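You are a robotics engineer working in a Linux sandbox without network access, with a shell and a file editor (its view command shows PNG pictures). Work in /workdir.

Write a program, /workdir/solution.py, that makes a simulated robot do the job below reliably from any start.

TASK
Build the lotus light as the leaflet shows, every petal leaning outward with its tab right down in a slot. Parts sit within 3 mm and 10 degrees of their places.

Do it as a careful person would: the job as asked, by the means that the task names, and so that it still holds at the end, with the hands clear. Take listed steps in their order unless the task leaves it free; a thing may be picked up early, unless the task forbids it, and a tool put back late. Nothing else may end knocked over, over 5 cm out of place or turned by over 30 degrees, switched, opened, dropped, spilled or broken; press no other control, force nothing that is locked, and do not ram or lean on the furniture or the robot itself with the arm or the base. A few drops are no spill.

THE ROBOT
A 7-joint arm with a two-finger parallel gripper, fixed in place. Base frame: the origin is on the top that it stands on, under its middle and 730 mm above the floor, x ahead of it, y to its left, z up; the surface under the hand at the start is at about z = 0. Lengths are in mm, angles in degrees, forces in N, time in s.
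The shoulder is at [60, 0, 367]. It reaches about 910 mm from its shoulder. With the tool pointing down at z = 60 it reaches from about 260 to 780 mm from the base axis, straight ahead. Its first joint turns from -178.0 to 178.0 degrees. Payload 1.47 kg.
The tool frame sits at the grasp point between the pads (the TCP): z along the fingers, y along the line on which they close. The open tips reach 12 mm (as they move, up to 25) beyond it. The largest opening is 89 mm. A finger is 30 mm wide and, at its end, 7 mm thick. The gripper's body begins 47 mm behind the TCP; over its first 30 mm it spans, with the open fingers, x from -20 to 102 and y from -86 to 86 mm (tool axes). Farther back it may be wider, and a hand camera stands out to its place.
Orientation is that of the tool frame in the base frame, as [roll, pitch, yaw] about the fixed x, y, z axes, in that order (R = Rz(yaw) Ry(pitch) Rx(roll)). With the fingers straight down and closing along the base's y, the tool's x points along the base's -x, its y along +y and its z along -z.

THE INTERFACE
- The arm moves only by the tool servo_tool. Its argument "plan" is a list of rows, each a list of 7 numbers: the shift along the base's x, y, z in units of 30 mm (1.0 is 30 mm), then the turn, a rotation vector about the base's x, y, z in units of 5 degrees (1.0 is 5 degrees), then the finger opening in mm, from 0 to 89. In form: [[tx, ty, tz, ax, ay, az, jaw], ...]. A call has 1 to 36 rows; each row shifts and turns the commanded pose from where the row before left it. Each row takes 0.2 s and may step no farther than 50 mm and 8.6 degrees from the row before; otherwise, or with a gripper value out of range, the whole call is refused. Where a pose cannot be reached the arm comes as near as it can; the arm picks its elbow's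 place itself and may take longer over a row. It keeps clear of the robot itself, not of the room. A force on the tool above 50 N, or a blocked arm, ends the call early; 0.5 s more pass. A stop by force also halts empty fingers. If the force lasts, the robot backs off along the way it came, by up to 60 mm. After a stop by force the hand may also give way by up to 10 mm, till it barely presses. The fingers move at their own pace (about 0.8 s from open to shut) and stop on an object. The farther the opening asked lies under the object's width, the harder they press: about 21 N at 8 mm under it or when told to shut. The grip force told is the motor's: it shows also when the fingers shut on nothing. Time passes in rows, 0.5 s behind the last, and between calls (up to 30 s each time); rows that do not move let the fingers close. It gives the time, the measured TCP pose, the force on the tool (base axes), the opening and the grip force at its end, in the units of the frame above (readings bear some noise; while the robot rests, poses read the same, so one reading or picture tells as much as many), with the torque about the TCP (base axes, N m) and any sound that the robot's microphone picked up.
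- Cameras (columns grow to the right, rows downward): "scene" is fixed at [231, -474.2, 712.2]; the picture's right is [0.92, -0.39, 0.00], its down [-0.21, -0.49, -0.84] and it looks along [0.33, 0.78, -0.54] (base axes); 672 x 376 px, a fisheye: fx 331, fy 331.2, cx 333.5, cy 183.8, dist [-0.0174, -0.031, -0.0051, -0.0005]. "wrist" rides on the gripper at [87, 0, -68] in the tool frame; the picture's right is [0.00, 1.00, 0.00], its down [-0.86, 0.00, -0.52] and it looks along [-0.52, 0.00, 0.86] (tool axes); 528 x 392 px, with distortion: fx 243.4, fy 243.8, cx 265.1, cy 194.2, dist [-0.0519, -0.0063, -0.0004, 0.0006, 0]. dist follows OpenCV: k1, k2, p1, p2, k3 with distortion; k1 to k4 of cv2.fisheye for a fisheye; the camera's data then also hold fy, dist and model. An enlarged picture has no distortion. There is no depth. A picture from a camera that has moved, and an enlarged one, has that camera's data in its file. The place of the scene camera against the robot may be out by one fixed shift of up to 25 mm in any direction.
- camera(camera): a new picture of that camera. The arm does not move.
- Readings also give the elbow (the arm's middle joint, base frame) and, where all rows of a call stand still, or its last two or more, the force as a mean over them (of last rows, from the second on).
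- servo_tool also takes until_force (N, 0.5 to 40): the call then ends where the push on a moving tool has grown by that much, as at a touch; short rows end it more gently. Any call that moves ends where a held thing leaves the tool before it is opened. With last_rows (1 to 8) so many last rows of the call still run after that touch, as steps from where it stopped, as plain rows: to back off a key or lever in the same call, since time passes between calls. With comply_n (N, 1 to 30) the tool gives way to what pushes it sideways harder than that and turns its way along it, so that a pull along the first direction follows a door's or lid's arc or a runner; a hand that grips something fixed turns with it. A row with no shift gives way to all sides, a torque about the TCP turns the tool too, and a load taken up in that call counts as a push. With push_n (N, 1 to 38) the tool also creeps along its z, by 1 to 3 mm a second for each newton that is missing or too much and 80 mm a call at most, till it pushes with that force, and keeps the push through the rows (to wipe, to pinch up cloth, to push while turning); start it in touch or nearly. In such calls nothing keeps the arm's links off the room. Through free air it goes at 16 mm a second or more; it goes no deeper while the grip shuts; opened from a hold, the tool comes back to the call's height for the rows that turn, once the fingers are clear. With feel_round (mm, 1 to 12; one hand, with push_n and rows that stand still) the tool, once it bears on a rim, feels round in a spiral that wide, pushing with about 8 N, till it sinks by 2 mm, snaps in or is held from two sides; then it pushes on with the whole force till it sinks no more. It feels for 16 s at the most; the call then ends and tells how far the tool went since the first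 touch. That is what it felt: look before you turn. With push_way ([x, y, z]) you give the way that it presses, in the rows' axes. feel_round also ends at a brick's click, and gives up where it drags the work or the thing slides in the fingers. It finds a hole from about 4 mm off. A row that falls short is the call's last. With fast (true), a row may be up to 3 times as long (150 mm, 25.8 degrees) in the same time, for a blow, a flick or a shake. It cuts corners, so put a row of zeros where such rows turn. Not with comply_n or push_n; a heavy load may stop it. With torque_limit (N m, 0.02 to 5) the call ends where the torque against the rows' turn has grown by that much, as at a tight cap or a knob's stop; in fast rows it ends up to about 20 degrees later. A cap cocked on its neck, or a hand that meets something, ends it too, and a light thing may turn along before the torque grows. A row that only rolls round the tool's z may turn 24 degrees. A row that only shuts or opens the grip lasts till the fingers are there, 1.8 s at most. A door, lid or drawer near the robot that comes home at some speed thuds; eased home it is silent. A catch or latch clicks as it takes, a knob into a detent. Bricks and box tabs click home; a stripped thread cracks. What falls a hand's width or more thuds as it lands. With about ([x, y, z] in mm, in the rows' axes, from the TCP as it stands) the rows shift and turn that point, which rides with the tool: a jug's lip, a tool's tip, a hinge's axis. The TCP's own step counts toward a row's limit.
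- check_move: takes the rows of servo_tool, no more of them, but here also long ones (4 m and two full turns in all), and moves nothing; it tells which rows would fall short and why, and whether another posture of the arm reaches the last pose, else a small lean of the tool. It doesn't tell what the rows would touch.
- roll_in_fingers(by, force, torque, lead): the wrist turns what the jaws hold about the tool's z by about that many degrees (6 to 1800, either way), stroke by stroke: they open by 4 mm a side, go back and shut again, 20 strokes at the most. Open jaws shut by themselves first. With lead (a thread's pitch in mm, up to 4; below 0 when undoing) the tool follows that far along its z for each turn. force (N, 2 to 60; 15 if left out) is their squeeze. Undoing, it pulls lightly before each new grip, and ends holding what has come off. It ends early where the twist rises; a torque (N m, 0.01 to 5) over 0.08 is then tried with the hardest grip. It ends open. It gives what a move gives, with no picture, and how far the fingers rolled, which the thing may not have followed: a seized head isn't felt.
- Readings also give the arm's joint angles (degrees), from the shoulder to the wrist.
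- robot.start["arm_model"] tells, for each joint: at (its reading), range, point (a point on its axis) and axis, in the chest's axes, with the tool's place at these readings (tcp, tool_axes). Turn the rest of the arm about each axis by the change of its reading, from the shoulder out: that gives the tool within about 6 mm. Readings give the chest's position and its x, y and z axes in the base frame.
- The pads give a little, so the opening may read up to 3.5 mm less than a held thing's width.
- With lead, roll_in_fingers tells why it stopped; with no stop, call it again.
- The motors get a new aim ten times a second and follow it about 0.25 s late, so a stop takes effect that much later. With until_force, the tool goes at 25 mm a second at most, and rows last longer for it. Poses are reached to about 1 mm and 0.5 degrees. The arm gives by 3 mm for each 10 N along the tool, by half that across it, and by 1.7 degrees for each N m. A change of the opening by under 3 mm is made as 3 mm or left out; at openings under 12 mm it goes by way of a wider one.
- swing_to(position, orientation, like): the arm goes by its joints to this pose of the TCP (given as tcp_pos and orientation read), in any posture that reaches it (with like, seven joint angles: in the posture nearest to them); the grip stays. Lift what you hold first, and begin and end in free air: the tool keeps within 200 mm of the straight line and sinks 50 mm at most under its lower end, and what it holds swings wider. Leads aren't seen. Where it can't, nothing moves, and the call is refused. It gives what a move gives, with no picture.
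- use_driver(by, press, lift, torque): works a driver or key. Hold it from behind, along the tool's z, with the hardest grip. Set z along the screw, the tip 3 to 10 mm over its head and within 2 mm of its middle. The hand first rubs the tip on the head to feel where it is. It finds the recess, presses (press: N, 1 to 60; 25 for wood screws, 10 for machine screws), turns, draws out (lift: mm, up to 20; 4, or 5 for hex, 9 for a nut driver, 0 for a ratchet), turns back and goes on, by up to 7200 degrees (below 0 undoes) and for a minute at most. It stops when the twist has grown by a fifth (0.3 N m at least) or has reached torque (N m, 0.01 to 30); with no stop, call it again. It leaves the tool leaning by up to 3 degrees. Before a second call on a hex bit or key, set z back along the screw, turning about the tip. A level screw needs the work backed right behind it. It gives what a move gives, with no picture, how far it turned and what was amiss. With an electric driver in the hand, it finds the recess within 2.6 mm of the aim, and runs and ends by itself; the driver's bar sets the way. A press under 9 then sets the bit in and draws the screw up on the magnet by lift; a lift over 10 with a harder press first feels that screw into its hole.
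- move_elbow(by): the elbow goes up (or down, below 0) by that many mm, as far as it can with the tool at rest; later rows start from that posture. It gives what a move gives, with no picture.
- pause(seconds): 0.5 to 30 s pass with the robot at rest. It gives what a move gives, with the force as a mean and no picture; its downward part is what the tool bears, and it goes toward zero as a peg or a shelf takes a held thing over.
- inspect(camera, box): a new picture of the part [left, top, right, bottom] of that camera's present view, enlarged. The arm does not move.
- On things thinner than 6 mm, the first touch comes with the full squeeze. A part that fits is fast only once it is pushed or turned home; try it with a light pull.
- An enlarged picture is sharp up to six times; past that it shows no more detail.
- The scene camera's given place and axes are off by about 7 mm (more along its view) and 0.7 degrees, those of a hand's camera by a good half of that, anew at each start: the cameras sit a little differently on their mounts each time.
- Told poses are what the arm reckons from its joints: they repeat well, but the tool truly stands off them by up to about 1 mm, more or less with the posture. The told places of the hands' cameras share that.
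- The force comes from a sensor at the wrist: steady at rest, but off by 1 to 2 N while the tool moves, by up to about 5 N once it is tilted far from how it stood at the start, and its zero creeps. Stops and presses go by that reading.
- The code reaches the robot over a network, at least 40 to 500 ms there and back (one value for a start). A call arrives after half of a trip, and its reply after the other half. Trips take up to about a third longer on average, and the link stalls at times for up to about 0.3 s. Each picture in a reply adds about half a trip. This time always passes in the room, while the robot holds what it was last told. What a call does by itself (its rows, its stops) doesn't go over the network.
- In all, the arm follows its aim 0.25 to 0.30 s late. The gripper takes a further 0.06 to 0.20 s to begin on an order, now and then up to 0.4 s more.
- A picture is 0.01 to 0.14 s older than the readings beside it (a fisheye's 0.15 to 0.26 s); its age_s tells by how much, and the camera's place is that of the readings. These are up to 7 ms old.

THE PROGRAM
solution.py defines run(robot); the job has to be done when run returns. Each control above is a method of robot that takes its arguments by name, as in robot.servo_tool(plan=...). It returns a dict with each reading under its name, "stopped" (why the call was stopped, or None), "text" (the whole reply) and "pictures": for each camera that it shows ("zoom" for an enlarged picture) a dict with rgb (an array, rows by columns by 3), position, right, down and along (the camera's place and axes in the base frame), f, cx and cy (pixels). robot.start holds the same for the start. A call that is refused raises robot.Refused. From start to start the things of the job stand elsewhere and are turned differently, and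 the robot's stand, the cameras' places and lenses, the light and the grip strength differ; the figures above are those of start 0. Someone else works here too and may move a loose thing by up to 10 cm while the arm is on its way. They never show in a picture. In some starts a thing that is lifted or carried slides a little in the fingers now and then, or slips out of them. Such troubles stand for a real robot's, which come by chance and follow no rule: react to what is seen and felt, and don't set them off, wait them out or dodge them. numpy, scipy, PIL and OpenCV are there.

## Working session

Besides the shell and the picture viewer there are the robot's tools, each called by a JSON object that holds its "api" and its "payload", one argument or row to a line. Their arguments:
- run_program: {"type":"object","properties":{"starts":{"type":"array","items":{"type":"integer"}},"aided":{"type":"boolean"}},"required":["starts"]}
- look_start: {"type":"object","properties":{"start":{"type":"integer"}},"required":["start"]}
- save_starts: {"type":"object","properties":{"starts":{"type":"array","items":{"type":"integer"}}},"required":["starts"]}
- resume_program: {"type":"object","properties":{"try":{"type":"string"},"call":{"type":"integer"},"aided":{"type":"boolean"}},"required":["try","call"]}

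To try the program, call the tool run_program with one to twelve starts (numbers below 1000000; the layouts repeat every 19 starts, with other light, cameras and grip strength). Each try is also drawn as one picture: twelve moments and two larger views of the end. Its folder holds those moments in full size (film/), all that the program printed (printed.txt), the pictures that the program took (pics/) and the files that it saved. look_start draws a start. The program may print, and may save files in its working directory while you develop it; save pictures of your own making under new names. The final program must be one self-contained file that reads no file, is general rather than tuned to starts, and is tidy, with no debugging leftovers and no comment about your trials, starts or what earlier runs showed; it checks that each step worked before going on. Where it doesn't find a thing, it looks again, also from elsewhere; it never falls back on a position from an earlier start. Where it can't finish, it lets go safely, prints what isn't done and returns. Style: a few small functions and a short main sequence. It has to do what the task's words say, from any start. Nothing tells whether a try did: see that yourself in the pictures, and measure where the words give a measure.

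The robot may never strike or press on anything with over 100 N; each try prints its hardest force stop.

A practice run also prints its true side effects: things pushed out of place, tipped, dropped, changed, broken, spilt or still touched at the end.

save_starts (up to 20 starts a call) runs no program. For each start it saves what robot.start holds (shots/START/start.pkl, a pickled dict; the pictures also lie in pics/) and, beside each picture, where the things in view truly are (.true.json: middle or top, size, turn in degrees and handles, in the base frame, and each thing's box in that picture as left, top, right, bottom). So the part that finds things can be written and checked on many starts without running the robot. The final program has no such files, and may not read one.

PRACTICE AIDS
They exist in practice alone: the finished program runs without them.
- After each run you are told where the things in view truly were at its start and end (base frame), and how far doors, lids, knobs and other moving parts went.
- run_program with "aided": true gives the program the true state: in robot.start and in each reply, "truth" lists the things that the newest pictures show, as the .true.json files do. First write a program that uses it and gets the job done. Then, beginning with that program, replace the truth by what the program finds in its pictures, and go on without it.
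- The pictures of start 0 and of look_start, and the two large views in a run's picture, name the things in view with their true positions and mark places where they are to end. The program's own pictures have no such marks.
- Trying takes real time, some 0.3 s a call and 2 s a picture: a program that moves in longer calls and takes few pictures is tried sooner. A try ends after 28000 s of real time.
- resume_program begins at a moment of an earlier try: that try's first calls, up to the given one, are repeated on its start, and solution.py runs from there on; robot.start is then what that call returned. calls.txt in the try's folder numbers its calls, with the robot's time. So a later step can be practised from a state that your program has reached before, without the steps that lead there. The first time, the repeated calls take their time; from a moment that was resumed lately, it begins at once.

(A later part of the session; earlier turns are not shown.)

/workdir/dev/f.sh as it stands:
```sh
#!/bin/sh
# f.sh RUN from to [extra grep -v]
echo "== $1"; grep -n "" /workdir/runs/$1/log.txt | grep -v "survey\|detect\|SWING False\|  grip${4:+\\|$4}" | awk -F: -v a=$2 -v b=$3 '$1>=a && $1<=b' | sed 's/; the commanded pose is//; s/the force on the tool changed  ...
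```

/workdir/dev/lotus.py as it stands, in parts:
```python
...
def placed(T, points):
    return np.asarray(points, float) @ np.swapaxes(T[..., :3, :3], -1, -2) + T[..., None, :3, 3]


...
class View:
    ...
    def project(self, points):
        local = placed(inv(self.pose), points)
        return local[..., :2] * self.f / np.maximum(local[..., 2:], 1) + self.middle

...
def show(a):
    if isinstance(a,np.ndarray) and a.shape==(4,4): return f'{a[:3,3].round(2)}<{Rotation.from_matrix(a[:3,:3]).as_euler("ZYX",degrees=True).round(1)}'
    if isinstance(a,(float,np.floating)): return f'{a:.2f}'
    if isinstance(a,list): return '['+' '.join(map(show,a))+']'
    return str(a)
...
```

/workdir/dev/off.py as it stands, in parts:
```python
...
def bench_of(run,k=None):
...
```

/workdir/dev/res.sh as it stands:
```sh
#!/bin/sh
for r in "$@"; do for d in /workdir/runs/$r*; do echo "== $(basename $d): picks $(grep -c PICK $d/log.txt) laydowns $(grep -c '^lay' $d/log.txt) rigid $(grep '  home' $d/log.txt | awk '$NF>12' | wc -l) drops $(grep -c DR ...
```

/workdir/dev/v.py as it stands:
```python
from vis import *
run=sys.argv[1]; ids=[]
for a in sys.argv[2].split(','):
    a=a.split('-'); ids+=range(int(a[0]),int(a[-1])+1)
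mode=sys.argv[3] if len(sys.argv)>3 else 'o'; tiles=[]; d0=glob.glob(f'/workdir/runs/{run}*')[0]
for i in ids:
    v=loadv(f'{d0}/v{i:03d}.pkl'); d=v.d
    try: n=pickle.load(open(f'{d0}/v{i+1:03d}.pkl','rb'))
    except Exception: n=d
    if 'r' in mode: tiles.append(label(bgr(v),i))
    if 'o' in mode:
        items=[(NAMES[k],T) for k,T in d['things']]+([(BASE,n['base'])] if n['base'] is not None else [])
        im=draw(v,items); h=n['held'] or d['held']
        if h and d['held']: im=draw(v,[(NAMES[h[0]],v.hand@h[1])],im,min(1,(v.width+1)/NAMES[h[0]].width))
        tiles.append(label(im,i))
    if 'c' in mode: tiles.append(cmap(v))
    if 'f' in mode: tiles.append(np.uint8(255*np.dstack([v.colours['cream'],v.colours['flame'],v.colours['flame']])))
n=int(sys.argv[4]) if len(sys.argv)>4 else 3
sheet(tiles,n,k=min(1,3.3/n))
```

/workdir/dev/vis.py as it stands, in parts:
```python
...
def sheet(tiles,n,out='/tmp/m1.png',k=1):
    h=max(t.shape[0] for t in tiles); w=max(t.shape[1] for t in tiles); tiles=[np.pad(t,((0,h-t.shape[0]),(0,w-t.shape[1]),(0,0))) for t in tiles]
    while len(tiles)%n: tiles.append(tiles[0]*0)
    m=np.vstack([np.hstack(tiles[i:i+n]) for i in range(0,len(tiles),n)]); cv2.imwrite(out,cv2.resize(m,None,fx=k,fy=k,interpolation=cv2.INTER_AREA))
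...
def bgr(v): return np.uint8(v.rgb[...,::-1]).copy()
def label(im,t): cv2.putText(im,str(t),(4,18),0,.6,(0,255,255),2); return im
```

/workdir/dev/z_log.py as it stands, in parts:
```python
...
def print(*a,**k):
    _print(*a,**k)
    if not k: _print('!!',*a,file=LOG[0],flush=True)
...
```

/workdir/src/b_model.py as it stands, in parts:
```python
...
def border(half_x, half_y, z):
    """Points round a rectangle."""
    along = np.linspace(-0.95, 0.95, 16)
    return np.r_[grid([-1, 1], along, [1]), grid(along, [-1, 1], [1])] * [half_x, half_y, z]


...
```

```bash
cd /workdir; sed -n 22,56p src/e_job.py; sh dev/res.sh 033; cat dev/off.py dev/t30.py dev/t32.py
```

```text
        return ([thing for thing in self.loose if thing is not but]
                + [(part, self.base @ seat @ part.settled) for part, seat in self.seated])

    def free_seats(self, part, T):
        """Poses of the empty seats that no other part lies over; those far from the robot first."""
        def is_free(goal):
            taken = any(norm((goal - self.base @ seat)[:3, 3]) < 5 for _, seat in self.seated)
            return not taken and strays.query(placed(raised(goal, np.array([0, 15, 30])), part.cloud))[0].min() > 3

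        others = [placed(U, kind.cloud) for kind, U in self.loose if U is not T]
        strays = KDTree(np.concatenate(others + [np.zeros((1, 3))]))
        goals = sorted(self.base @ np.array(SEATS[part]), key=lambda goal: norm(rotation_vector(inv(T) @ goal)))
        return sorted(filter(is_free, goals), key=lambda goal: -round(norm(goal[:2, 3])))

    def gap(self, hands, width, but=None):
        """Least room round the hand on its way straight down to each of some nearby poses."""
        points, boxes = hand_points(width), hand_solids(width)
        near = [placed(T, part.cloud) for part, T in self.things(but) if norm((T - hands[0])[:2, 3]) < 230]
        near, gap = np.concatenate(near + [np.zeros((0, 3))]), np.full(len(hands), np.inf)
        for height in (0, 10, 22, 36, 60):
            if gap.max() > -2:
                above = raised(hands, height)
                gap = np.min([gap, clearance(above, points, self.solids() + TRUNK), clearance(inv(above), near, boxes)], 0)
        return gap

    def postures(self, hand, *terms):
        """Postures above this pose from which the hand can go straight down to it."""
        top = hovering(hand)
        return self.arm.postures([hand, pose((hand + top)[:3, 3] / 2, hand[:3, :3]), top], self.solids(), *terms)

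    def travel(self, joints):
        """Rises clear of the parts, then swings to a posture."""
        if self.arm.pose[2, 3] < HOVER - 5:
            self.arm.move(hovering(self.arm.aim))
        load = placed(self.held[1], self.held[0].cloud[::20]) if self.held else np.zeros((0, 3))
== 033_start12: picks 35 laydowns 9 rigid 2 drops 5 t 1898.00
33:DROP tea light [  9.41 -48.69  71.5 ]<[   4.9    0.1 -179.9]
37:!! the tea light has left the fingers.
175:DROP tea light [  -9.73 -147.84  128.6 ]<[-130.3   -0.2  179.9]
179:!! the tea light has left the fingers.
260:!! the pink petal has left the fingers.
332:DROP pink petal [-65.63 318.84 189.8 ]<[  60.2   -5.2 -177.8]
336:!! the pink petal has left the fingers.
357:DROP pink petal [ 23.14  79.64 184.1 ]<[-163.2    2.3  178.2]
361:!! the pink petal has left the fingers.
476:DROP pink petal [215.18  65.96 207.1 ]<[ -50.4  -10.9 -144.4]
480:!! the pink petal has left the fingers.
691:!! the pink petal has left the fingers.
705:!! the pink petal has left the fingers.
719:!! the pink petal has left the fingers.
733:!! the pink petal has left the fingers.
747:!! the pink petal has left the fingers.
761:!! the pink petal has left the fingers.
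775:!! the pink petal has left the fingers.
789:!! the pink petal has left the fingers.
803:!! the pink petal has left the fingers.
817:!! the pink petal has left the fingers.
831:!! the pink petal has left the fingers.
845:!! the pink petal has left the fingers.
859:!! the pink petal has left the fingers.
873:!! the pink petal has left the fingers.
887:!! the pink petal has left the fingers.
888:!! Not in place: pink petal, white petal, white petal, white petal, white petal, white petal.
== 033_start13: picks 26 laydowns 9 rigid 1 drops 8 t 2550.70
34:DROP tea light [ 19.95 -28.63  72.1 ]<[ 10.1   0.1 179.9]
38:!! the tea light has left the fingers.
59:DROP tea light [-28.92  -1.57  79.  ]<[  57.3    0.2 -179.9]
63:!! the tea light has left the fingers.
180:DROP pink petal [ 32.83 267.23 189.5 ]<[ 86.6  -5.4 179.9]
184:!! the pink petal has left the fingers.
212:DROP pink petal [  6.11   6.45 189.5 ]<[ 77.6  -4.7 179.9]
216:!! the pink petal has left the fingers.
256:SWING True [ 13. -50.   0. 135.  74.  -2. -50.] [ -6.  -4.  25. 116. 112. -35. -64.] [-36. -38.   1. 126. -83. -47. 111.] None
277:DROP pink petal [ 76.86 113.43 174.  ]<[-150.9  -20.9 -162.4]
281:!! the pink petal has left the fingers.
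440:!! the pink petal has slid in the fingers.
594:DROP white petal [ 26.8  -62.53 207.4 ]<[163.4   2.9 177.2]
598:!! the white petal has left the fingers.
653:!! the white petal could not be made out in the fingers.
677:!! the white petal could not be made out in the fingers.
707:!! the white petal could not be made out in the fingers.
787:DROP white petal [ -9.09 -80.96 198.3 ]<[105.4   0.4 178.4]
791:!! the white petal has left the fingers.
918:DROP white petal [ 98.23  89.47 207.5 ]<[-63.9 -49.  150.5]
922:!! the white petal has left the fingers.
992:!! no way was found to take hold of a white petal.
998:!! no way was found to take hold of a white petal.
1004:!! no way was found to take hold of a white petal.
1010:!! no way was found to take hold of a white petal.
1016:!! no way was found to take hold of a white petal.
1022:!! no way was found to take hold of a white petal.
1028:!! no way was found to take hold of a white petal.
1034:!! no way was found to take hold of a white petal.
1040:!! no way was found to take hold of a white petal.
1046:!! no way was found to take hold of a white petal.
1052:!! no way was found to take hold of a white petal.
1058:!! no way was found to take hold of a white petal.
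1064:!! no way was found to take hold of a white petal.
1070:!! no way was found to take hold of a white petal.
1076:!! no way was found to take hold of a white petal.
1077:!! Not in place: white petal.
== 033_start16: picks 30 laydowns 11 rigid 1 drops 8 t 1910.90
33:DROP tea light [ 29.49 -20.55  72.1 ]<[  52.2    0.2 -179.7]
37:!! the tea light has left the fingers.
62:DROP tea light [-25.74  -1.77  79.5 ]<[ 130.5  -32.1 -161.2]
66:!! the tea light has left the fingers.
99:DROP pink petal [-30.25 195.21 188.5 ]<[  20.4    0.9 -170.3]
103:!! the pink petal has left the fingers.
215:DROP pink petal [ 92.47 121.42 218.1 ]<[ -45.1  -16.3 -158.1]
219:!! the pink petal has left the fingers.
332:DROP pink petal [-28.68 -55.72 209.2 ]<[  90.7   19.5 -179.7]
336:!! the pink petal has left the fingers.
397:!! the pink petal has left the fingers.
532:!! the pink petal has slid in the fingers.
558:!! the pink petal has slid in the fingers.
716:!! the pink petal did not go into its seat.
770:!! the pink petal has slid in the fingers.
922:  move 1280.90 short by [0.04 0.05 8.16] stopped in row 2: the arm was blocked (arm near the robot's body); the []
923:!! the white petal could not be brought over its seat.
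928:DROP white petal [-23.62 -40.21 190.6 ]<[109.8   1.  179.7]
932:!! the white petal has left the fingers.
977:DROP white petal [ 177.74 -204.83  253.7 ]<[ 92.3  31.8 154.6]
981:!! the white petal has left the fingers.
999:DROP white petal [  2.7  -48.62 220.8 ]<[108.1  -0.5 171.5]
1003:!! the white petal has left the fingers.
1110:!! the white petal could not be brought over its seat.
1323:!! The lotus light is built.
== 033_start17: picks 38 laydowns 4 rigid 2 drops 5 t 1417.00
36:DROP tea light [ 54.87 -45.18  71.5 ]<[ 161.     0.8 -179.7]
40:!! the tea light has left the fingers.
57:DROP tea light [ 42.58 -42.81  71.8 ]<[ 115.7    0.2 -179.9]
61:!! the tea light has left the fingers.
214:DROP pink petal [ 14.87 106.68 193.5 ]<[-71.2  -0.7 178.5]
218:!! the pink petal has left the fingers.
253:DROP pink petal [ 34.65  74.03 185.7 ]<[-166.   -10.4 -178.2]
257:!! the pink petal has left the fingers.
274:!! the fingers met something on the way to the pink petal.
291:!! the fingers met something on the way to the pink petal.
309:!! the fingers met something on the way to the pink petal.
326:!! the fingers met something on the way to the pink petal.
343:!! the fingers met something on the way to the pink petal.
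360:!! the fingers met something on the way to the pink petal.
421:!! the fingers met something on the way to the pink petal.
525:!! the fingers met something on the way to the pink petal.
543:DROP pink petal [127.81 248.62 250.7 ]<[ -63.4  -44.4 -177.6]
547:!! the pink petal has left the fingers.
562:!! the fingers met something on the way to the pink petal.
624:!! the fingers met something on the way to the pink petal.
637:!! the fingers met something on the way to the pink petal.
650:!! the fingers met something on the way to the pink petal.
663:!! the fingers met something on the way to the pink petal.
676:!! the fingers met something on the way to the pink petal.
689:!! the fingers met something on the way to the pink petal.
702:!! the fingers met something on the way to the pink petal.
715:!! the fingers met something on the way to the pink petal.
728:!! the fingers met something on the way to the pink petal.
741:!! the fingers met something on the way to the pink petal.
754:!! the fingers met something on the way to the pink petal.
767:!! the fingers met something on the way to the pink petal.
780:!! the fingers met something on the way to the pink petal.
793:!! the fingers met something on the way to the pink petal.
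806:!! the fingers met something on the way to the pink petal.
807:!! Not in place: pink petal, white petal, white petal, white petal, white petal, white petal.
from vis import *
def bench_of(run,k=None):
    d0=glob.glob(f'/workdir/runs/{run}*')[0]; st=pickle.load(open(d0+'/state.pkl','rb'))
    class R: start=st['start']
    b=Bench(R); b.base=st['base']; b.board=st['board']; b.leaflet=st['leaflet']; b.fixed=[TABLE]+MOUNT+furniture(b.board,b.leaflet); b.dir=d0
    if k:
        v=loadv(f'{d0}/v{k:03d}.pkl'); d=v.d; b.base=d['base']; b.view=v; b.eye.mount=d['mount']; b.eye.grey=d['grey']
        for n,T in d['things']:
            s=[s for s in SEATS[NAMES[n]] if np.abs(b.base@s@NAMES[n].settled-T).max()<1e-6 or np.abs(b.base@s-T).max()<1e-6]
            if s: b.seated.append((NAMES[n],s[0]))
            else: b.loose.append((NAMES[n],T))
        if d['held']: b.held=(NAMES[d['held'][0]],d['held'][1])
        b.arm.reading=dict(b.arm.reading,tcp_pos=v.hand[:3,3],orientation=Rotation.from_matrix(v.hand[:3,:3]).as_euler('xyz',degrees=True),width=v.width)
    return b
from off import *
import lotus
def dbg(*a):
    if a[0] in('detect',): print(*map(show,a))
lotus.DEBUG=dbg
run=sys.argv[1]; k=int(sys.argv[2]); n=int(sys.argv[3]) if len(sys.argv)>3 else 3
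b=bench_of(run,k); views=[loadv(f'{b.dir}/v{i:03d}.pkl',b.eye) for i in range(k,k+n)]
b.look=lambda *a,**k:views; b.held=None
t0=time.process_time(); b.survey(views[0].d['point']); print('time',time.process_time()-t0)
for p,T in b.loose: print(p.name,show(T))
sheet([label(draw(v,b.things()),i) for i,v in enumerate(views)],3)
if len(sys.argv)>4:
    P=np.array(eval(sys.argv[4]),float); tiles=[]
    for v in views:
        u=v.project(P[None])[0].round().astype(int); h=50
        def crop(im): return cv2.resize(np.pad(im,((200,200),(200,200),(0,0)))[u[1]+200-h:u[1]+200+h,u[0]+200-h:u[0]+200+h],None,fx=3,fy=3,interpolation=cv2.INTER_CUBIC)
        v.__dict__.pop('colours',None)
        tiles+=[crop(bgr(v)),crop(draw(v,b.loose)),crop(cmap(v)),crop(np.uint8(255*np.dstack([v.colours['cream'],v.colours['flame'],v.colours['flame']])))]
        x,y=u.clip(0,v.size-1); print(v.chroma[y,x]-v.eye.grey,v.contrast[y,x,0])
    sheet(tiles,4)
import glob,re,sys,collections
S=collections.defaultdict(lambda:[0,0]); seq=collections.Counter()
for d in sorted(glob.glob('/workdir/runs/0*')):
    n=int(d.split('/')[-1][:3])
    if n<int(sys.argv[1]): continue
    try: L=open(d+'/log.txt').read()
    except: continue
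    for blk in L.split('PICK ')[1:]:
        h=blk.split('\n')[0]
        if 'hold 0' not in h or 'tea' in h: continue
        cl=[(float(a),float(b)) for a,b in re.findall(r'  closed ([\d.]+) ([\d.]+)',blk)]
        if not cl: continue
        s=''.join('R' if f>12 else 'e' if f<0.8 else 's' for w,f in cl); seq[(h[:4],s)]+=1
        lost=bool(re.search('not in the fingers|left the fingers',blk))
        S[(h[:4],s[-1])][lost]+=1
        if s[-1]=='R' or lost: print(d.split('/')[-1],h[:5],s,cl[-1],'LOST' if lost else '',re.findall(r'hold 0 (\[.*?\]<\[.*?\])',h),[ (w,f) for w,f in re.findall(r'  grip [\d.]+ ([\d.]+) ([\d.]+)',blk)][:4])
print(dict(S)); print(seq)
```

```bash
cd /workdir; sh dev/f.sh 033_start17 258 365 "reach"; sh dev/f.sh 033_start17 610 665 reach
```

```text
== 033_start17
258:photo 68 529.30 [370.1 -42.5 328.3]<[ 35.2 14.9 179.8]
259:photo 69 531.10 [289.1 0.1 328.5]<[ 90.4 15.2 -179.9]
260:photo 70 533.90 [ 343.5 -136.9 337.3]<[145.6 -15. 180. ]
261: base [-0.46 0.18 0.18]<[-0.1 0. 0. ] 0.76
262: sits tea light [-0.48 -0.18 0.01]<[0. 1.1 0.5] 0.87
263: sits pink petal [-0.45 0.15 0.22]<[-0.2 0.6 0. ] 0.93
267:PICK pink petal [32.93 71.95 18.22]<[ 177. -53.7 -155.4] hold 10 [-5. 0. 20.47]<[180. 0. 180.] lean 57.47 61.65
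269:photo 71 544.40 [374.2 -14.5 190.2]<[ 177.5 -53.8 -155.7]
270: seen [-0.33 1. -0.43]<[-0. 0.1 0.2] 0.90
271:photo 72 545.90 [374.3 -13.7 81.3]<[ 177.3 -53.9 -155.5]
272: seen [-0.82 0.81 -0.41]<[0. 0.8 0.2] 0.91
273: move 549.90 short by [2.4 3.73 3.14] 
274:!! Looking again: the fingers met something on the way to the pink petal.
275:photo 73 555.60 [370.3 -42.9 328.4]<[ 35.4 15. 180. ]
276:photo 74 557.50 [288.4 -0.9 328.2]<[ 90.3 15. 179.8]
277:photo 75 560.30 [ 343.3 -136.8 336.9]<[145.3 -15.2 180. ]
278: base [-0.05 0.01 0.11]<[0.1 0. 0. ] 0.77
279: sits tea light [-0.52 -0.24 0.01]<[0. 1.3 0.3] 0.87
280: sits pink petal [-0.45 0.13 0.28]<[-0.2 0.6 0. ] 0.95
284:PICK pink petal [32.88 71.03 18.16]<[ 177.1 -53.8 -155.6] hold 10 [-5. 0. 21.97]<[180. 0. 180.] lean 57.50 67.73
286:photo 76 569.90 [375.2 -14.6 189.7]<[ 177.4 -53.6 -155.5]
287: seen [-0.54 0.85 -0.47]<[0. 0.1 0.2] 0.91
288:photo 77 571.30 [375.9 -13. 81.4]<[ 177. -53.9 -155.2]
289: seen [-1.29 0.58 -0.72]<[-0.1 0.9 0.1] 0.91
290: move 575.30 short by [3.14 4.46 2.97] 
291:!! Looking again: the fingers met something on the way to the pink petal.
292: move 577.00 short by [-1.92 -1.53 -1.2 ] 
293:photo 78 581.10 [369.9 -42.9 328.1]<[ 35. 14.9 180. ]
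294:photo 79 583.00 [289.2 -0. 328.7]<[ 90.4 15.1 179.8]
295:photo 80 585.80 [ 342.9 -137.1 337.5]<[ 145.3 -15.1 -179.9]
296: base [ 0.21 -0.19 0.33]<[-0. 0. 0.] 0.79
297: sits tea light [-0.51 -0.27 -0.02]<[0.1 1.2 0.2] 0.87
298: sits pink petal [-0.43 0.14 0.25]<[-0.2 0.5 0. ] 0.95
302:PICK pink petal [32.9 70.06 18.62]<[ 177.1 -53.7 -155.5] hold 10 [-5. 0. 20.47]<[180. 0. 180.] lean 57.40 73.74
304:photo 81 595.20 [374. -14.9 189.8]<[ 177.5 -53.4 -155.6]
305: seen [-0.46 0.84 -0.35]<[0.1 0.1 0.2] 0.91
306:photo 82 596.80 [374.7 -13.2 81.8]<[ 177.1 -53.8 -155.1]
307: seen [-1.09 0.87 -0.45]<[0. 0.9 0.2] 0.91
308: move 600.90 short by [1.41 2.63 1.52] 
309:!! Looking again: the fingers met something on the way to the pink petal.
310:photo 83 606.50 [370.5 -42.9 327.9]<[ 35.1 15. 179.9]
311:photo 84 608.40 [289.2 -0.4 328.4]<[ 90.2 15.1 -179.9]
312:photo 85 611.20 [ 343.4 -137.2 337.3]<[145.1 -15.2 179.8]
313: base [0.07 0.01 0.07]<[0. 0. 0.] 0.77
314: sits tea light [-0.51 -0.26 -0.01]<[-0. 1.2 0.2] 0.87
315: sits pink petal [-0.43 0.08 0.26]<[-0.1 0.5 -0. ] 0.94
319:PICK pink petal [32.86 68.94 18.6 ]<[ 176.9 -53.8 -155.3] hold 10 [-5. 0. 20.47]<[180. 0. 180.] lean 57.59 80.12
321:photo 86 620.90 [374.2 -14.8 189.8]<[ 177.4 -53.8 -155.6]
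322: seen [-0.43 0.84 -0.18]<[0.1 0.1 0.3] 0.91
323:photo 87 622.40 [374.4 -12.2 81.7]<[ 177. -53.9 -154.5]
324: seen [-1.38 0.91 -0.42]<[0.2 0.8 0.2] 0.90
325: move 626.50 short by [1.66 2.39 1.96] 
326:!! Looking again: the fingers met something on the way to the pink petal.
327:photo 88 632.20 [370.9 -42.8 328.2]<[ 34.9 15. 179.9]
328:photo 89 634.00 [288.8 -0.6 328.5]<[ 90.2 14.8 180. ]
329:photo 90 636.80 [ 343.5 -136.4 337.9]<[145.4 -15.1 179.9]
330: base [ 0.12 0.09 -0.09]<[ 0. -0. 0.] 0.73
331: sits tea light [-0.52 -0.23 -0.05]<[-0.1 1.2 0.2] 0.87
332: sits pink petal [-0.43 0.18 0.28]<[-0.2 0.6 0.1] 0.94
336:PICK pink petal [33.06 68.76 18.55]<[ 177.2 -53.8 -155.5] hold 10 [-5. 0. 20.47]<[180. 0. 180.] lean 57.46 86.52
338:photo 91 646.60 [373.7 -14.4 189.7]<[ 177.3 -53.8 -155.3]
339: seen [-0.4 0.8 -0.24]<[0.1 0.1 0.3] 0.92
340:photo 92 648.10 [374.4 -13.5 81.7]<[ 177.1 -53.9 -155.2]
341: seen [-1.02 0.27 -0.33]<[0.1 0.9 0.2] 0.91
342: move 652.20 short by [1.16 1.62 1.57] 
343:!! Looking again: the fingers met something on the way to the pink petal.
344:photo 93 658.00 [370.7 -42.6 328.3]<[ 35.3 15. -179.9]
345:photo 94 659.90 [289. -0.2 328.1]<[ 90.3 15.1 -179.9]
346:photo 95 662.70 [ 343. -136.7 337. ]<[ 145.2 -15.2 -179.8]
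347: base [-0.2 0.06 -0.33]<[-0. 0. 0.] 0.82
348: sits tea light [-0.45 -0.16 0.14]<[0.1 1.1 0.5] 0.88
349: sits pink petal [-0.42 0.15 0.3 ]<[-0.2 0.5 -0. ] 0.94
353:PICK pink petal [32.94 67.71 18.32]<[ 177.1 -53.7 -155.5] hold 10 [-5. 0. 21.97]<[180. 0. 180.] lean 57.45 92.87
355:photo 96 672.50 [374.8 -13.9 189.9]<[ 177.3 -53.7 -155.6]
356: seen [-0.34 1.03 -0.31]<[0. 0.1 0.2] 0.91
357:photo 97 673.90 [375.4 -12.4 82.1]<[ 177.4 -54.1 -155.3]
358: seen [-1.02 0.79 -0.38]<[-0.1 1. 0.1] 0.91
359: move 678.00 short by [2.2 3.34 2.14] 
360:!! Looking again: the fingers met something on the way to the pink petal.
361:photo 98 683.70 [370.6 -43.1 328.3]<[ 35.2 14.8 -179.9]
362:photo 99 685.50 [288.7 -0.1 328.5]<[ 90.3 15. -179.9]
363:photo 100 688.30 [ 343.2 -137. 338. ]<[145.4 -14.8 180. ]
364: base [ 0.06 -0. -0.01]<[-0. 0. 0.] 0.79
365: sits tea light [-0.5 -0.25 0.07]<[0.1 1.2 0.2] 0.87
== 033_start17
610: held [0.79 0.91 1.79]<[-1.6 0. -0.2] 0.72 54.80 23.10
611: base [-0.01 0.76 -0. ]<[-0.6 -0. -0. ] 0.93
612: foot [ 0.47 -0.09 -13.64]<[-0.6 0.2 -0.2] [0.30 0.90 2.10]
613: home [ 0.3 -0.05 0.36]<[-0.6 0.2 -0.2] [0.30 0.90 2.10] 54.80 23.10
614:photo 162 1050.50 [269.2 -39.9 104.2]<[ -73. 3.9 -178.5]
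615: base [-0.13 -0.09 0.2 ]<[-0. -0. -0.] 0.95
616: sits pink petal [ 0.53 0.25 -0.22]<[-0.1 -0.2 0.1] 0.84
617:PICK pink petal [-28.39 306.06 19.13]<[60.1 35.7 -0.1] hold 0 [-12. 0. 12.5]<[ 0. 15. 0.] lean 20.66 136.25
619:photo 163 1061.70 [309. 239.8 190. ]<[-119.8 -20.5 180. ]
620: seen [ 0.27 0.64 -0.45]<[-0.5 0.8 0.3] 0.89
621:photo 164 1063.20 [308.3 240.6 87.3]<[-120.3 -21.6 -180. ]
622: seen [ 0.37 0.99 -0.1 ]<[-0.7 0.9 0. ] 0.86
623: move 1067.40 short by [-0.33 -0.2 4.74] stopped in row 1: force
624:!! Looking again: the fingers met something on the way to the pink petal.
625:photo 165 1073.80 [377.1 272.5 328.3]<[ 35.5 15. -179.9]
626:photo 166 1075.50 [294.9 315.7 328.2]<[ 90.3 15.2 179.8]
627:photo 167 1077.40 [213.9 273.2 328.2]<[145.2 15. 179.8]
630:PICK pink petal [-28.62 305.35 18.39]<[59.6 35.6 -0.2] hold 0 [-8.5 0. 12.5]<[ 0. 15. 0.] lean 20.63 138.11
632:photo 168 1088.20 [310.3 242.6 190.2]<[-119.9 -20.7 -179.9]
633: seen [0.16 0.33 0.16]<[-0.2 0.8 -0. ] 0.89
634:photo 169 1089.70 [310.4 243.6 85.2]<[-120.2 -21.5 -179.6]
635: seen [0.6 1.09 1.22]<[-0.3 0.9 -0.3] 0.84
636: move 1093.80 short by [ 0.3 -1.08 5.93] stopped in row 1: force
637:!! Looking again: the fingers met something on the way to the pink petal.
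638:photo 170 1100.20 [376.7 273.6 328.2]<[ 35.2 14.9 180. ]
639:photo 171 1102.20 [294.9 315.3 328.4]<[ 90.4 14.8 -179.9]
640:photo 172 1104.00 [213.6 272.5 328.2]<[145.4 15. 180. ]
643:PICK pink petal [-28.5 305.26 19.13]<[60.2 35.7 0.1] hold 0 [-8.5 0. 12.5]<[ 0. 15. 0.] lean 20.67 139.88
645:photo 173 1114.70 [310.2 242.5 190.2]<[-119.5 -20.6 -180. ]
646: seen [ 0.2 0.63 -0.47]<[-0.5 0.8 0.2] 0.88
647:photo 174 1116.20 [309.7 243.8 85.2]<[-120. -21.7 180. ]
648: seen [ 0.39 1.06 -0.13]<[-0.6 1. -0. ] 0.87
649: move 1120.40 short by [ 0.02 -0.33 6.03] stopped in row 1: force
650:!! Looking again: the fingers met something on the way to the pink petal.
651:photo 175 1127.00 [376.9 272.5 328.3]<[ 35.2 14.9 -179.7]
652:photo 176 1128.90 [295.1 315.9 328.2]<[ 90.3 15.2 180. ]
653:photo 177 1130.70 [214.3 273.2 328.4]<[145.1 15.1 179.8]
656:PICK pink petal [-28.62 304.4 18.69]<[59.8 35.6 -0.3] hold 0 [-12. 0. 12.5]<[ 0. 10. 0.] lean 25.62 141.74
658:photo 178 1138.60 [309.8 241.2 190.3]<[-119.9 -25.6 -179.7]
659: seen [0.72 0.55 0.14]<[-0.3 0.8 0.2] 0.91
660:photo 179 1140.40 [309.8 242.4 86.8]<[-120.4 -26.4 -179.6]
661: seen [0.43 1.15 0.12]<[-0.4 1. 0.1] 0.87
662: move 1144.60 short by [ 0.01 -0.25 5.17] stopped in row 1: force
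663:!! Looking again: the fingers met something on the way to the pink petal.
664:photo 180 1151.00 [376.9 272.5 328.3]<[ 35.4 14.8 -179.6]
665:photo 181 1153.10 [295.5 315.1 328.7]<[ 90.4 15.1 -179.9]
```

```bash
cd /workdir; python dev/t32.py 32 | cut -c1-220 | tail -40
```

```text
032_start14 pink  RRR (55.8, 24.7)  ['[-5.   0.  12.5]<[ 0. -5.  0.]'] [('55.80', '24.00'), ('54.20', '21.70'), ('54.20', '20.80'), ('54.20', '21.50')]
032_start14 pink  RRR (55.8, 27.8)  ['[-5.   0.  12.5]<[ 0. 10.  0.]'] [('55.80', '27.30'), ('55.80', '27.10'), ('55.80', '27.20'), ('55.80', '27.30')]
032_start14 pink  RRR (55.8, 22.4) LOST ['[-5.   0.  12.5]<[ 0. -5.  0.]'] [('55.80', '22.50'), ('46.00', '0.00')]
032_start18 pink  s (47.7, 4.6) LOST ['[ 6.   0.  18.5]<[180.  50.   0.]'] [('45.50', '0.10')]
032_start18 pink  s (46.6, 1.6) LOST ['[ 6.   0.  18.5]<[180.  50.   0.]'] [('46.20', '0.10')]
032_start18 white s (34.0, 4.0) LOST ['[ 6.    0.   19.12]<[ 0. 80.  0.]'] [('34.00', '4.00'), ('31.80', '0.00')]
033_start12 pink  s (47.6, 2.9) LOST ['[-5.   0.  12.5]<[ 0. -5.  0.]'] [('46.10', '0.00')]
033_start12 pink  RRR (56.0, 19.4) LOST ['[-5.   0.  12.5]<[ 0. -5.  0.]'] [('56.00', '19.80'), ('48.40', '0.00')]
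033_start12 pink  RRR (56.0, 20.1) LOST ['[ 6.   0.  12.5]<[0. 5. 0.]'] [('56.00', '19.90'), ('48.40', '0.00')]
033_start12 pink  s (48.4, 2.6) LOST ['[-8.5  0.  15.5]<[ 0. 20.  0.]'] [('48.00', '2.40'), ('46.30', '0.00')]
033_start13 pink  s (47.7, 2.1) LOST ['[-5.   0.  12.5]<[ 0. -5.  0.]'] [('47.70', '2.30'), ('45.90', '0.10')]
033_start13 pink  Rs (49.2, 1.9) LOST ['[-5.   0.  12.5]<[ 0. -5.  0.]'] [('49.20', '1.30'), ('48.50', '0.00')]
033_start13 pink  s (48.1, 2.9) LOST ['[-12.    0.   15.5]<[0. 5. 0.]'] [('47.70', '2.20'), ('45.90', '0.10')]
033_start13 white s (34.0, 3.1) LOST ['[-5.    0.   14.62]<[0. 0. 0.]'] [('34.00', '3.70'), ('32.60', '0.00')]
033_start13 white s (33.7, 4.3) LOST ['[ 6.    0.   14.62]<[0. 0. 0.]'] [('33.30', '4.00'), ('31.40', '0.00')]
033_start13 white s (34.0, 3.7) LOST ['[-12.     0.    19.12]<[ 0. 15.  0.]'] [('34.00', '3.80'), ('32.60', '0.00')]
033_start16 pink  s (48.0, 3.1) LOST ['[-5.   0.  12.5]<[  0. -15.   0.]'] [('47.60', '2.90'), ('46.10', '0.10')]
033_start16 pink  RRR (56.0, 19.9)  ['[-5.   0.  12.5]<[  0. -10.   0.]'] [('56.00', '20.10'), ('56.00', '20.20'), ('56.00', '19.90'), ('56.00', '19.90')]
033_start16 pink  s (47.6, 2.8) LOST ['[-5.   0.  12.5]<[ 0. -5.  0.]'] [('47.60', '2.50'), ('46.80', '0.10')]
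033_start16 pink  s (47.6, 2.6) LOST ['[-12.    0.   15.5]<[ 0. 15.  0.]'] [('47.60', '2.40'), ('46.80', '0.10')]
033_start16 pink  s (48.0, 3.7) LOST ['[-8.5  0.  15.5]<[ 0. 25.  0.]'] [('47.20', '0.10')]
033_start16 white Rs (36.0, 2.7) LOST ['[ 6.    0.   14.62]<[0. 0. 0.]'] [('35.60', '2.80'), ('35.60', '2.10'), ('35.60', '2.30'), ('35.60', '2.70')]
033_start16 white s (34.4, 3.3) LOST ['[ 6.    0.   14.62]<[0. 0. 0.]'] [('34.40', '3.20'), ('31.60', '0.10')]
033_start16 white s (34.4, 3.6) LOST ['[ 6.    0.   14.62]<[0. 0. 0.]'] [('34.00', '3.50'), ('32.30', '0.10')]
033_start17 pink  s (48.0, 3.0) LOST ['[-5.   0.  12.5]<[ 0. -5.  0.]'] [('47.60', '2.40'), ('46.00', '0.10')]
033_start17 pink  s (48.4, 3.0) LOST ['[-5.   0.  12.5]<[  0. -10.   0.]'] [('48.00', '2.70'), ('46.40', '0.10')]
033_start17 pink  s (48.0, 2.3) LOST ['[-12.    0.   15.5]<[ 0. 10.  0.]'] [('48.00', '2.20'), ('46.40', '0.00')]
{('pink', 'R'): [3, 3], ('pink', 's'): [29, 14], ('whit', 's'): [21, 7]}
Counter({('pink', 's'): 38, ('whit', 's'): 27, ('pink', 'RRR'): 6, ('pink', 'Rs'): 3, ('pink', 'RRs'): 2, ('whit', 'Rs'): 1})
```

```bash
cd /workdir; ls runs/033_start17 | grep -v "^v[0-9]" ; grep -n " 54[4-9]\.\| 55[0-2]\." runs/033_start17/calls.txt | cut -c1-300; sed -n 266,274p runs/033_start17/log.txt | cut -c1-200
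```

```text
calls.txt
film
film.png
log.txt
pics
printed.txt
solution.py
state.pkl
368:368 544.4 s servo_tool
369:369 544.5 s inspect
370:370 545.9 s servo_tool
371:371 546.0 s inspect
372:372 547.4 s pause
373:373 549.9 s servo_tool
374:374 551.4 s servo_tool
survey [289.31 -99.66  25.  ] [[white petal [ -55.56 -233.51   24.26]<[-92.6  -1.9  -2.5]] [white petal [  34.69 -231.42   23.56]<[-89.2   4.8   0.1]] [pink petal [-26.7  313.21  18.34]<[60.6 35.4 -0.
PICK pink petal [32.93 71.95 18.22]<[ 177.   -53.7 -155.4] hold 10 [-5.    0.   20.47]<[180.   0. 180.] lean 57.47 61.65
  reach 1 True [ -27.   36.   41.  111.  -28.  103. -159.]
photo 71 544.40 [374.2 -14.5 190.2]<[ 177.5  -53.8 -155.7]
  seen [-0.33  1.   -0.43]<[-0.   0.1  0.2] 0.90
photo 72 545.90 [374.3 -13.7  81.3]<[ 177.3  -53.9 -155.5]
  seen [-0.82  0.81 -0.41]<[0.  0.8 0.2] 0.91
  move 549.90 short by [2.4  3.73 3.14]  []
!! Looking again: the fingers met something on the way to the pink petal.
```

```bash
cd /workdir; python dev/v.py 033_start17 71-72,163-164,165-166 ro 4
```

```text
(no output)
```

View /tmp/m1.png

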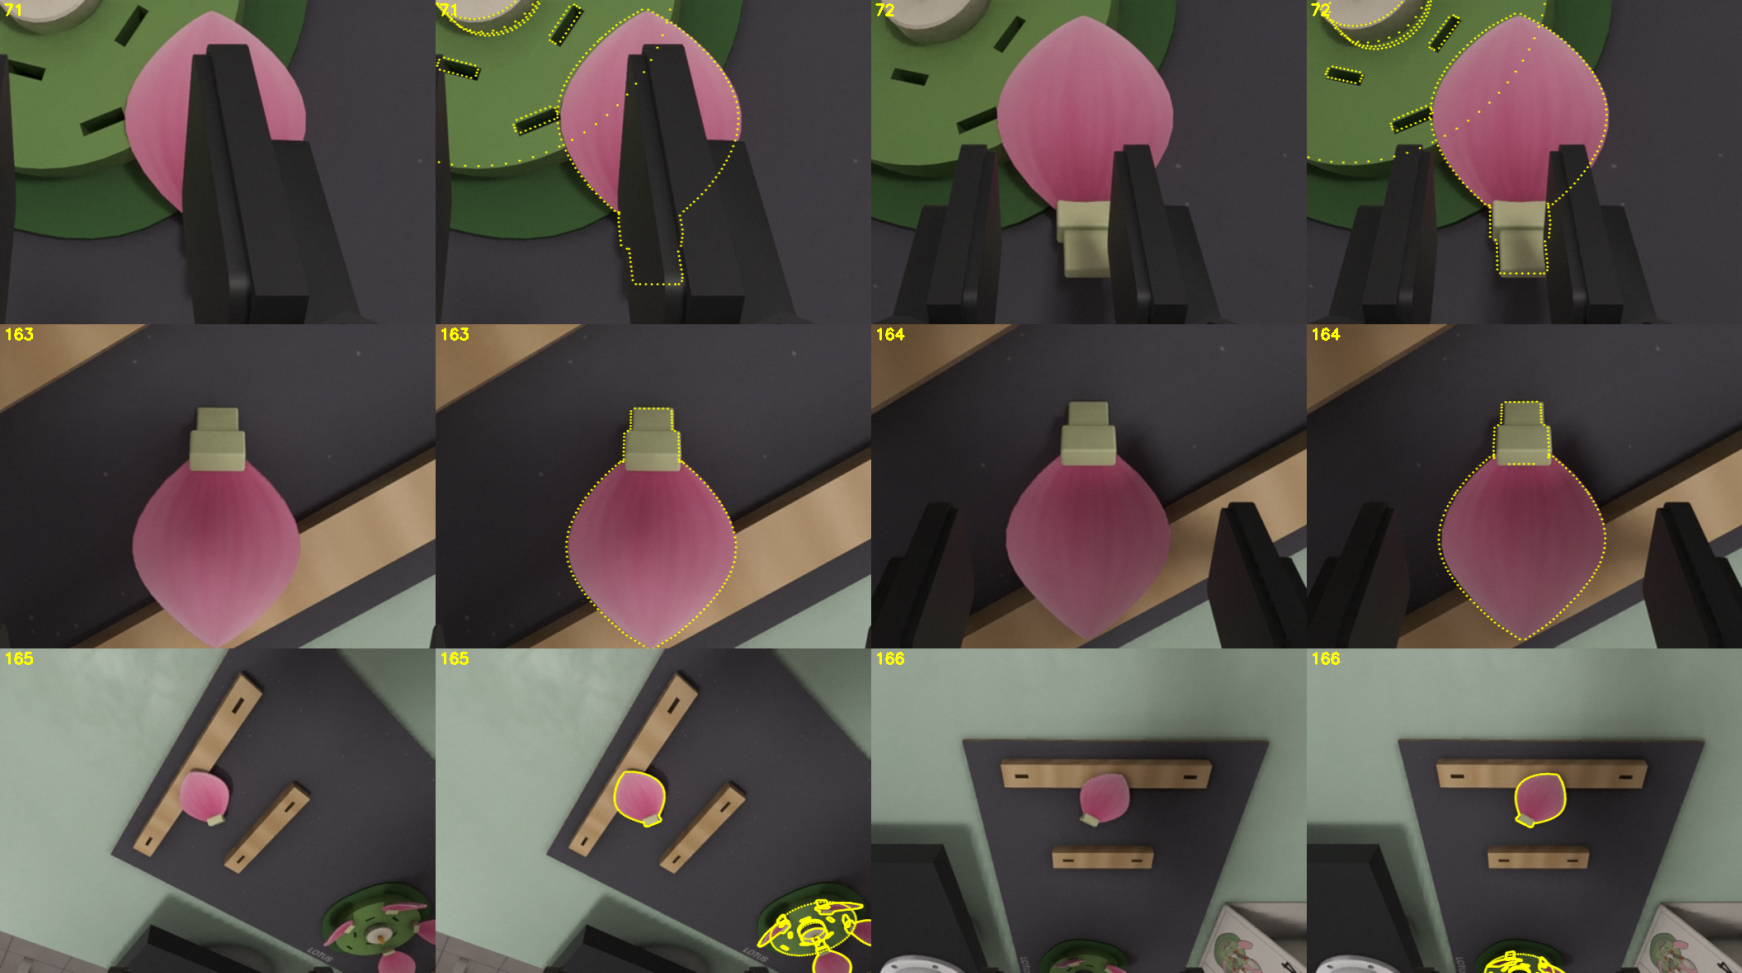

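```bash
cd /workdir/dev; cat vis.py; cat > t33.py <<'E'
from off import *
run=sys.argv[1]; tiles=[]
for k in map(int,sys.argv[2].split(',')):
    b=bench_of(run,k); v=b.view; im=bgr(v).copy(); board=v.d['board']
    for (x0,x1,y) in ((-75,55,260),(-75,55,-230),(-120,100,370),(-120,100,-330)):
        P=np.array([[x0,y-11,22],[x1,y-11,22],[x1,y+11,22],[x0,y+11,22],[x0,y-11,22]],float)
        P=np.concatenate([np.linspace(a,c,40) for a,c in zip(P,P[1:])])
        for u in v.project(placed(board,P)): cv2.circle(im,tuple(np.int32(u.clip(-999,9999))),1,(0,255,255),-1)
    for u in v.project(placed(board,border(160,400,6))): cv2.circle(im,tuple(np.int32(u.clip(-999,9999))),2,(0,0,255),-1)
    tiles.append(label(im,k)); print(show(board))
sheet(tiles,3)
E
python t33.py 033_start17 163,164,165,166,167,65; ls ../shots | head -30; python - <<'E'
import json,glob
f=sorted(glob.glob('/workdir/shots/17/*.true.json')+glob.glob('/workdir/shots/17/pics/*.true.json')); print(f)
for x in f[:1]: print(open(x).read()[:2500])
E
```

```text
import sys,glob,pickle,time; sys.path.insert(0,'/workdir/dev')
from lotus import *
np.set_printoptions(precision=2,suppress=True,linewidth=180)
def load(fs,eye=None):
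    ps=[pickle.load(open(f,'rb')) for f in fs]; eye=eye or Eye(ps[0],ps[0]['tcp']); return [View(p,p['tcp'],eye) for p in ps],ps
def draw(v,items,img=None,sq=1):
    im=np.uint8(v.rgb[...,::-1]).copy() if img is None else img
    for shape,T in items:
        T=T@np.diag([1,sq,1,1]); P,S,C=shape.outline(placed(inv(T),v.pose[:3,3])[0])
        for u in v.project(placed(T,P)):
            if np.abs(u).max()<3000: cv2.circle(im,tuple(int(k) for k in u*16),12,(0,255,255),-1,cv2.LINE_AA,shift=4)
    return im
def sheet(tiles,n,out='/tmp/m1.png',k=1):
    h=max(t.shape[0] for t in tiles); w=max(t.shape[1] for t in tiles); tiles=[np.pad(t,((0,h-t.shape[0]),(0,w-t.shape[1]),(0,0))) for t in tiles]
    while len(tiles)%n: tiles.append(tiles[0]*0)
    m=np.vstack([np.hstack(tiles[i:i+n]) for i in range(0,len(tiles),n)]); cv2.imwrite(out,cv2.resize(m,None,fx=k,fy=k,interpolation=cv2.INTER_AREA))
def grey(views):
    c=np.concatenate([v.chroma[(v.contrast[...,0]>35)&(v.contrast[...,0]<85)] for v in views]); H,a,b=np.histogram2d(c[:,0],c[:,1],bins=40,range=[[-.02,.18],[-.05,.3]]); i,j=np.unravel_index(H.argmax(),H.shape); return np.array([a[i]+.0025,b[j]+.004])
def cmap(v):
    c=v.colours; return np.uint8(np.clip(c['pink'][...,None]*[200,0,255]+c['white'][...,None]*[255,255,255]+c['collar'][...,None]*[0,220,255]+c['green'][...,None]*[0,160,0]+c['board'][...,None]*[90,30,30],0,255))
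def ang(T): return Rotation.from_matrix(T[:3,:3]).as_euler('ZYX',degrees=True)
NAMES={p.name:p for p in (PINK,WHITE,LIGHT)}
class E: pass
def loadv(f,eye=None):
    d=pickle.load(open(f,'rb')); v=View.__new__(View); v.rgb=d['rgb'].astype(np.float32); v.hand=d['hand']; v.width=d['width']; v.told=d['told']; v.f=d['f']; v.middle=d['middle']; v.size=np.array(v.rgb.shape[1::-1])
    if eye is None: eye=E(); eye.mount=d['mount']; eye.grey=d['grey']
    v.eye=eye; v.d=d; return v
def run_views(run):
    fs=sorted(glob.glob(f'/workdir/runs/{run}*/v*.pkl')); e=loadv(fs[-1]).eye; return [loadv(f,e) for f in fs]
def dots(v,P,im,c=(0,255,255)):
    for u in v.project(P):
        if np.abs(u).max()<3000: cv2.circle(im,tuple(int(k) for k in u*16),16,c,-1,cv2.LINE_AA,shift=4)
    return im
def bgr(v): return np.uint8(v.rgb[...,::-1]).copy()
def label(im,t): cv2.putText(im,str(t),(4,18),0,.6,(0,255,255),2); return im
[325.17 -89.81   0.  ]<[0.3 0.  0. ]
[325.17 -89.81   0.  ]<[0.3 0.  0. ]
[325.17 -89.81   0.  ]<[0.3 0.  0. ]
[325.17 -89.81   0.  ]<[0.3 0.  0. ]
[325.17 -89.81   0.  ]<[0.3 0.  0. ]
[324.24 -98.05   0.  ]<[0.4 0.  0. ]
0
1
10
11
12
13
14
15
16
17
18
2
3
4
5
6
7
8
9
['/workdir/shots/17/pics/000_scene.true.json', '/workdir/shots/17/pics/000_wrist.true.json']
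{"time_s": 0.0, "things": [{"name": "electric tea light", "centre": [406.0, -157.0, 25.0], "size": [38.0, 38.0, 37.0], "yaw": -91.0, "tilt": 0, "foot_top_z": [6.0, 43.0], "box": [352, 258, 367, 272]}, {"name": "pink lotus petal", "centre": [224.0, 247.0, 40.0], "size": [52.0, 56.0, 66.0], "yaw": -90.0, "tilt": 2, "foot_top_z": [6.0, 75.0], "box": [359, 396, 391, 427]}, {"name": "pink lotus petal", "centre": [310.0, 241.0, 21.0], "size": [52.0, 56.0, 66.0], "yaw": 60.0, "tilt": 36, "foot_top_z": [-21.0, 63.0], "box": [317, 390, 351, 412]}, {"name": "pink lotus petal", "centre": [450.0, 283.0, 14.0], "size": [52.0, 56.0, 66.0], "yaw": -155.0, "tilt": 45, "foot_top_z": [-36.0, 64.0], "box": [246, 377, 284, 402]}, {"name": "pink lotus petal", "centre": [269.0, 137.0, 40.0], "size": [52.0, 56.0, 66.0], "yaw": -90.0, "tilt": 2, "foot_top_z": [6.0, 75.0], "box": [359, 347, 387, 378]}, {"name": "pink lotus petal", "centre": [359.0, 137.0, 40.0], "size": [52.0, 56.0, 66.0], "yaw": -90.0, "tilt": 2, "foot_top_z": [6.0, 75.0], "box": [321, 333, 346, 364]}, {"name": "white lotus petal", "centre": [224.0, -440.0, 45.0], "size": [26.0, 42.0, 75.0], "yaw": -90.0, "tilt": 2, "foot_top_z": [7.0, 83.0], "box": [434, 204, 447, 224]}, {"name": "white lotus petal", "centre": [314.0, -440.0, 45.0], "size": [26.0, 42.0, 75.0], "yaw": -90.0, "tilt": 2, "foot_top_z": [7.0, 83.0], "box": [409, 198, 421, 217]}, {"name": "white lotus petal", "centre": [404.0, -440.0, 45.0], "size": [26.0, 42.0, 75.0], "yaw": -90.0, "tilt": 2, "foot_top_z": [7.0, 83.0], "box": [383, 191, 395, 210]}, {"name": "white lotus petal", "centre": [269.0, -340.0, 45.0], "size": [26.0, 42.0, 75.0], "yaw": -90.0, "tilt": 2, "foot_top_z": [7.0, 83.0], "box": [415, 218, 429, 238]}, {"name": "white lotus petal", "centre": [359.0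, -340.0, 45.0], "size": [26.0, 42.0, 75.0], "yaw": -90.0, "tilt": 2, "foot_top_z": [7.0, 83.0], "box": [387, 211, 400, 232]}, {"name": "lotus base", "centre": [289.0, -100.0, 16.0], "size": [165.0, 165.0, 20.0], "yaw": -90.0, "tilt": 0, "foot_top_z": [6.0, 26.0], "box": [361, 268, 426, 321]}, {"name": "lotus project board", "centre": [324.0, -100.0, 11.0], "size": [800.0, 320.0, 22.0], "yaw": -90.0, "tilt": 0, "foot_top_z": [0.0, 22.0], "box": [233, 196, 457, 444]}]}
```

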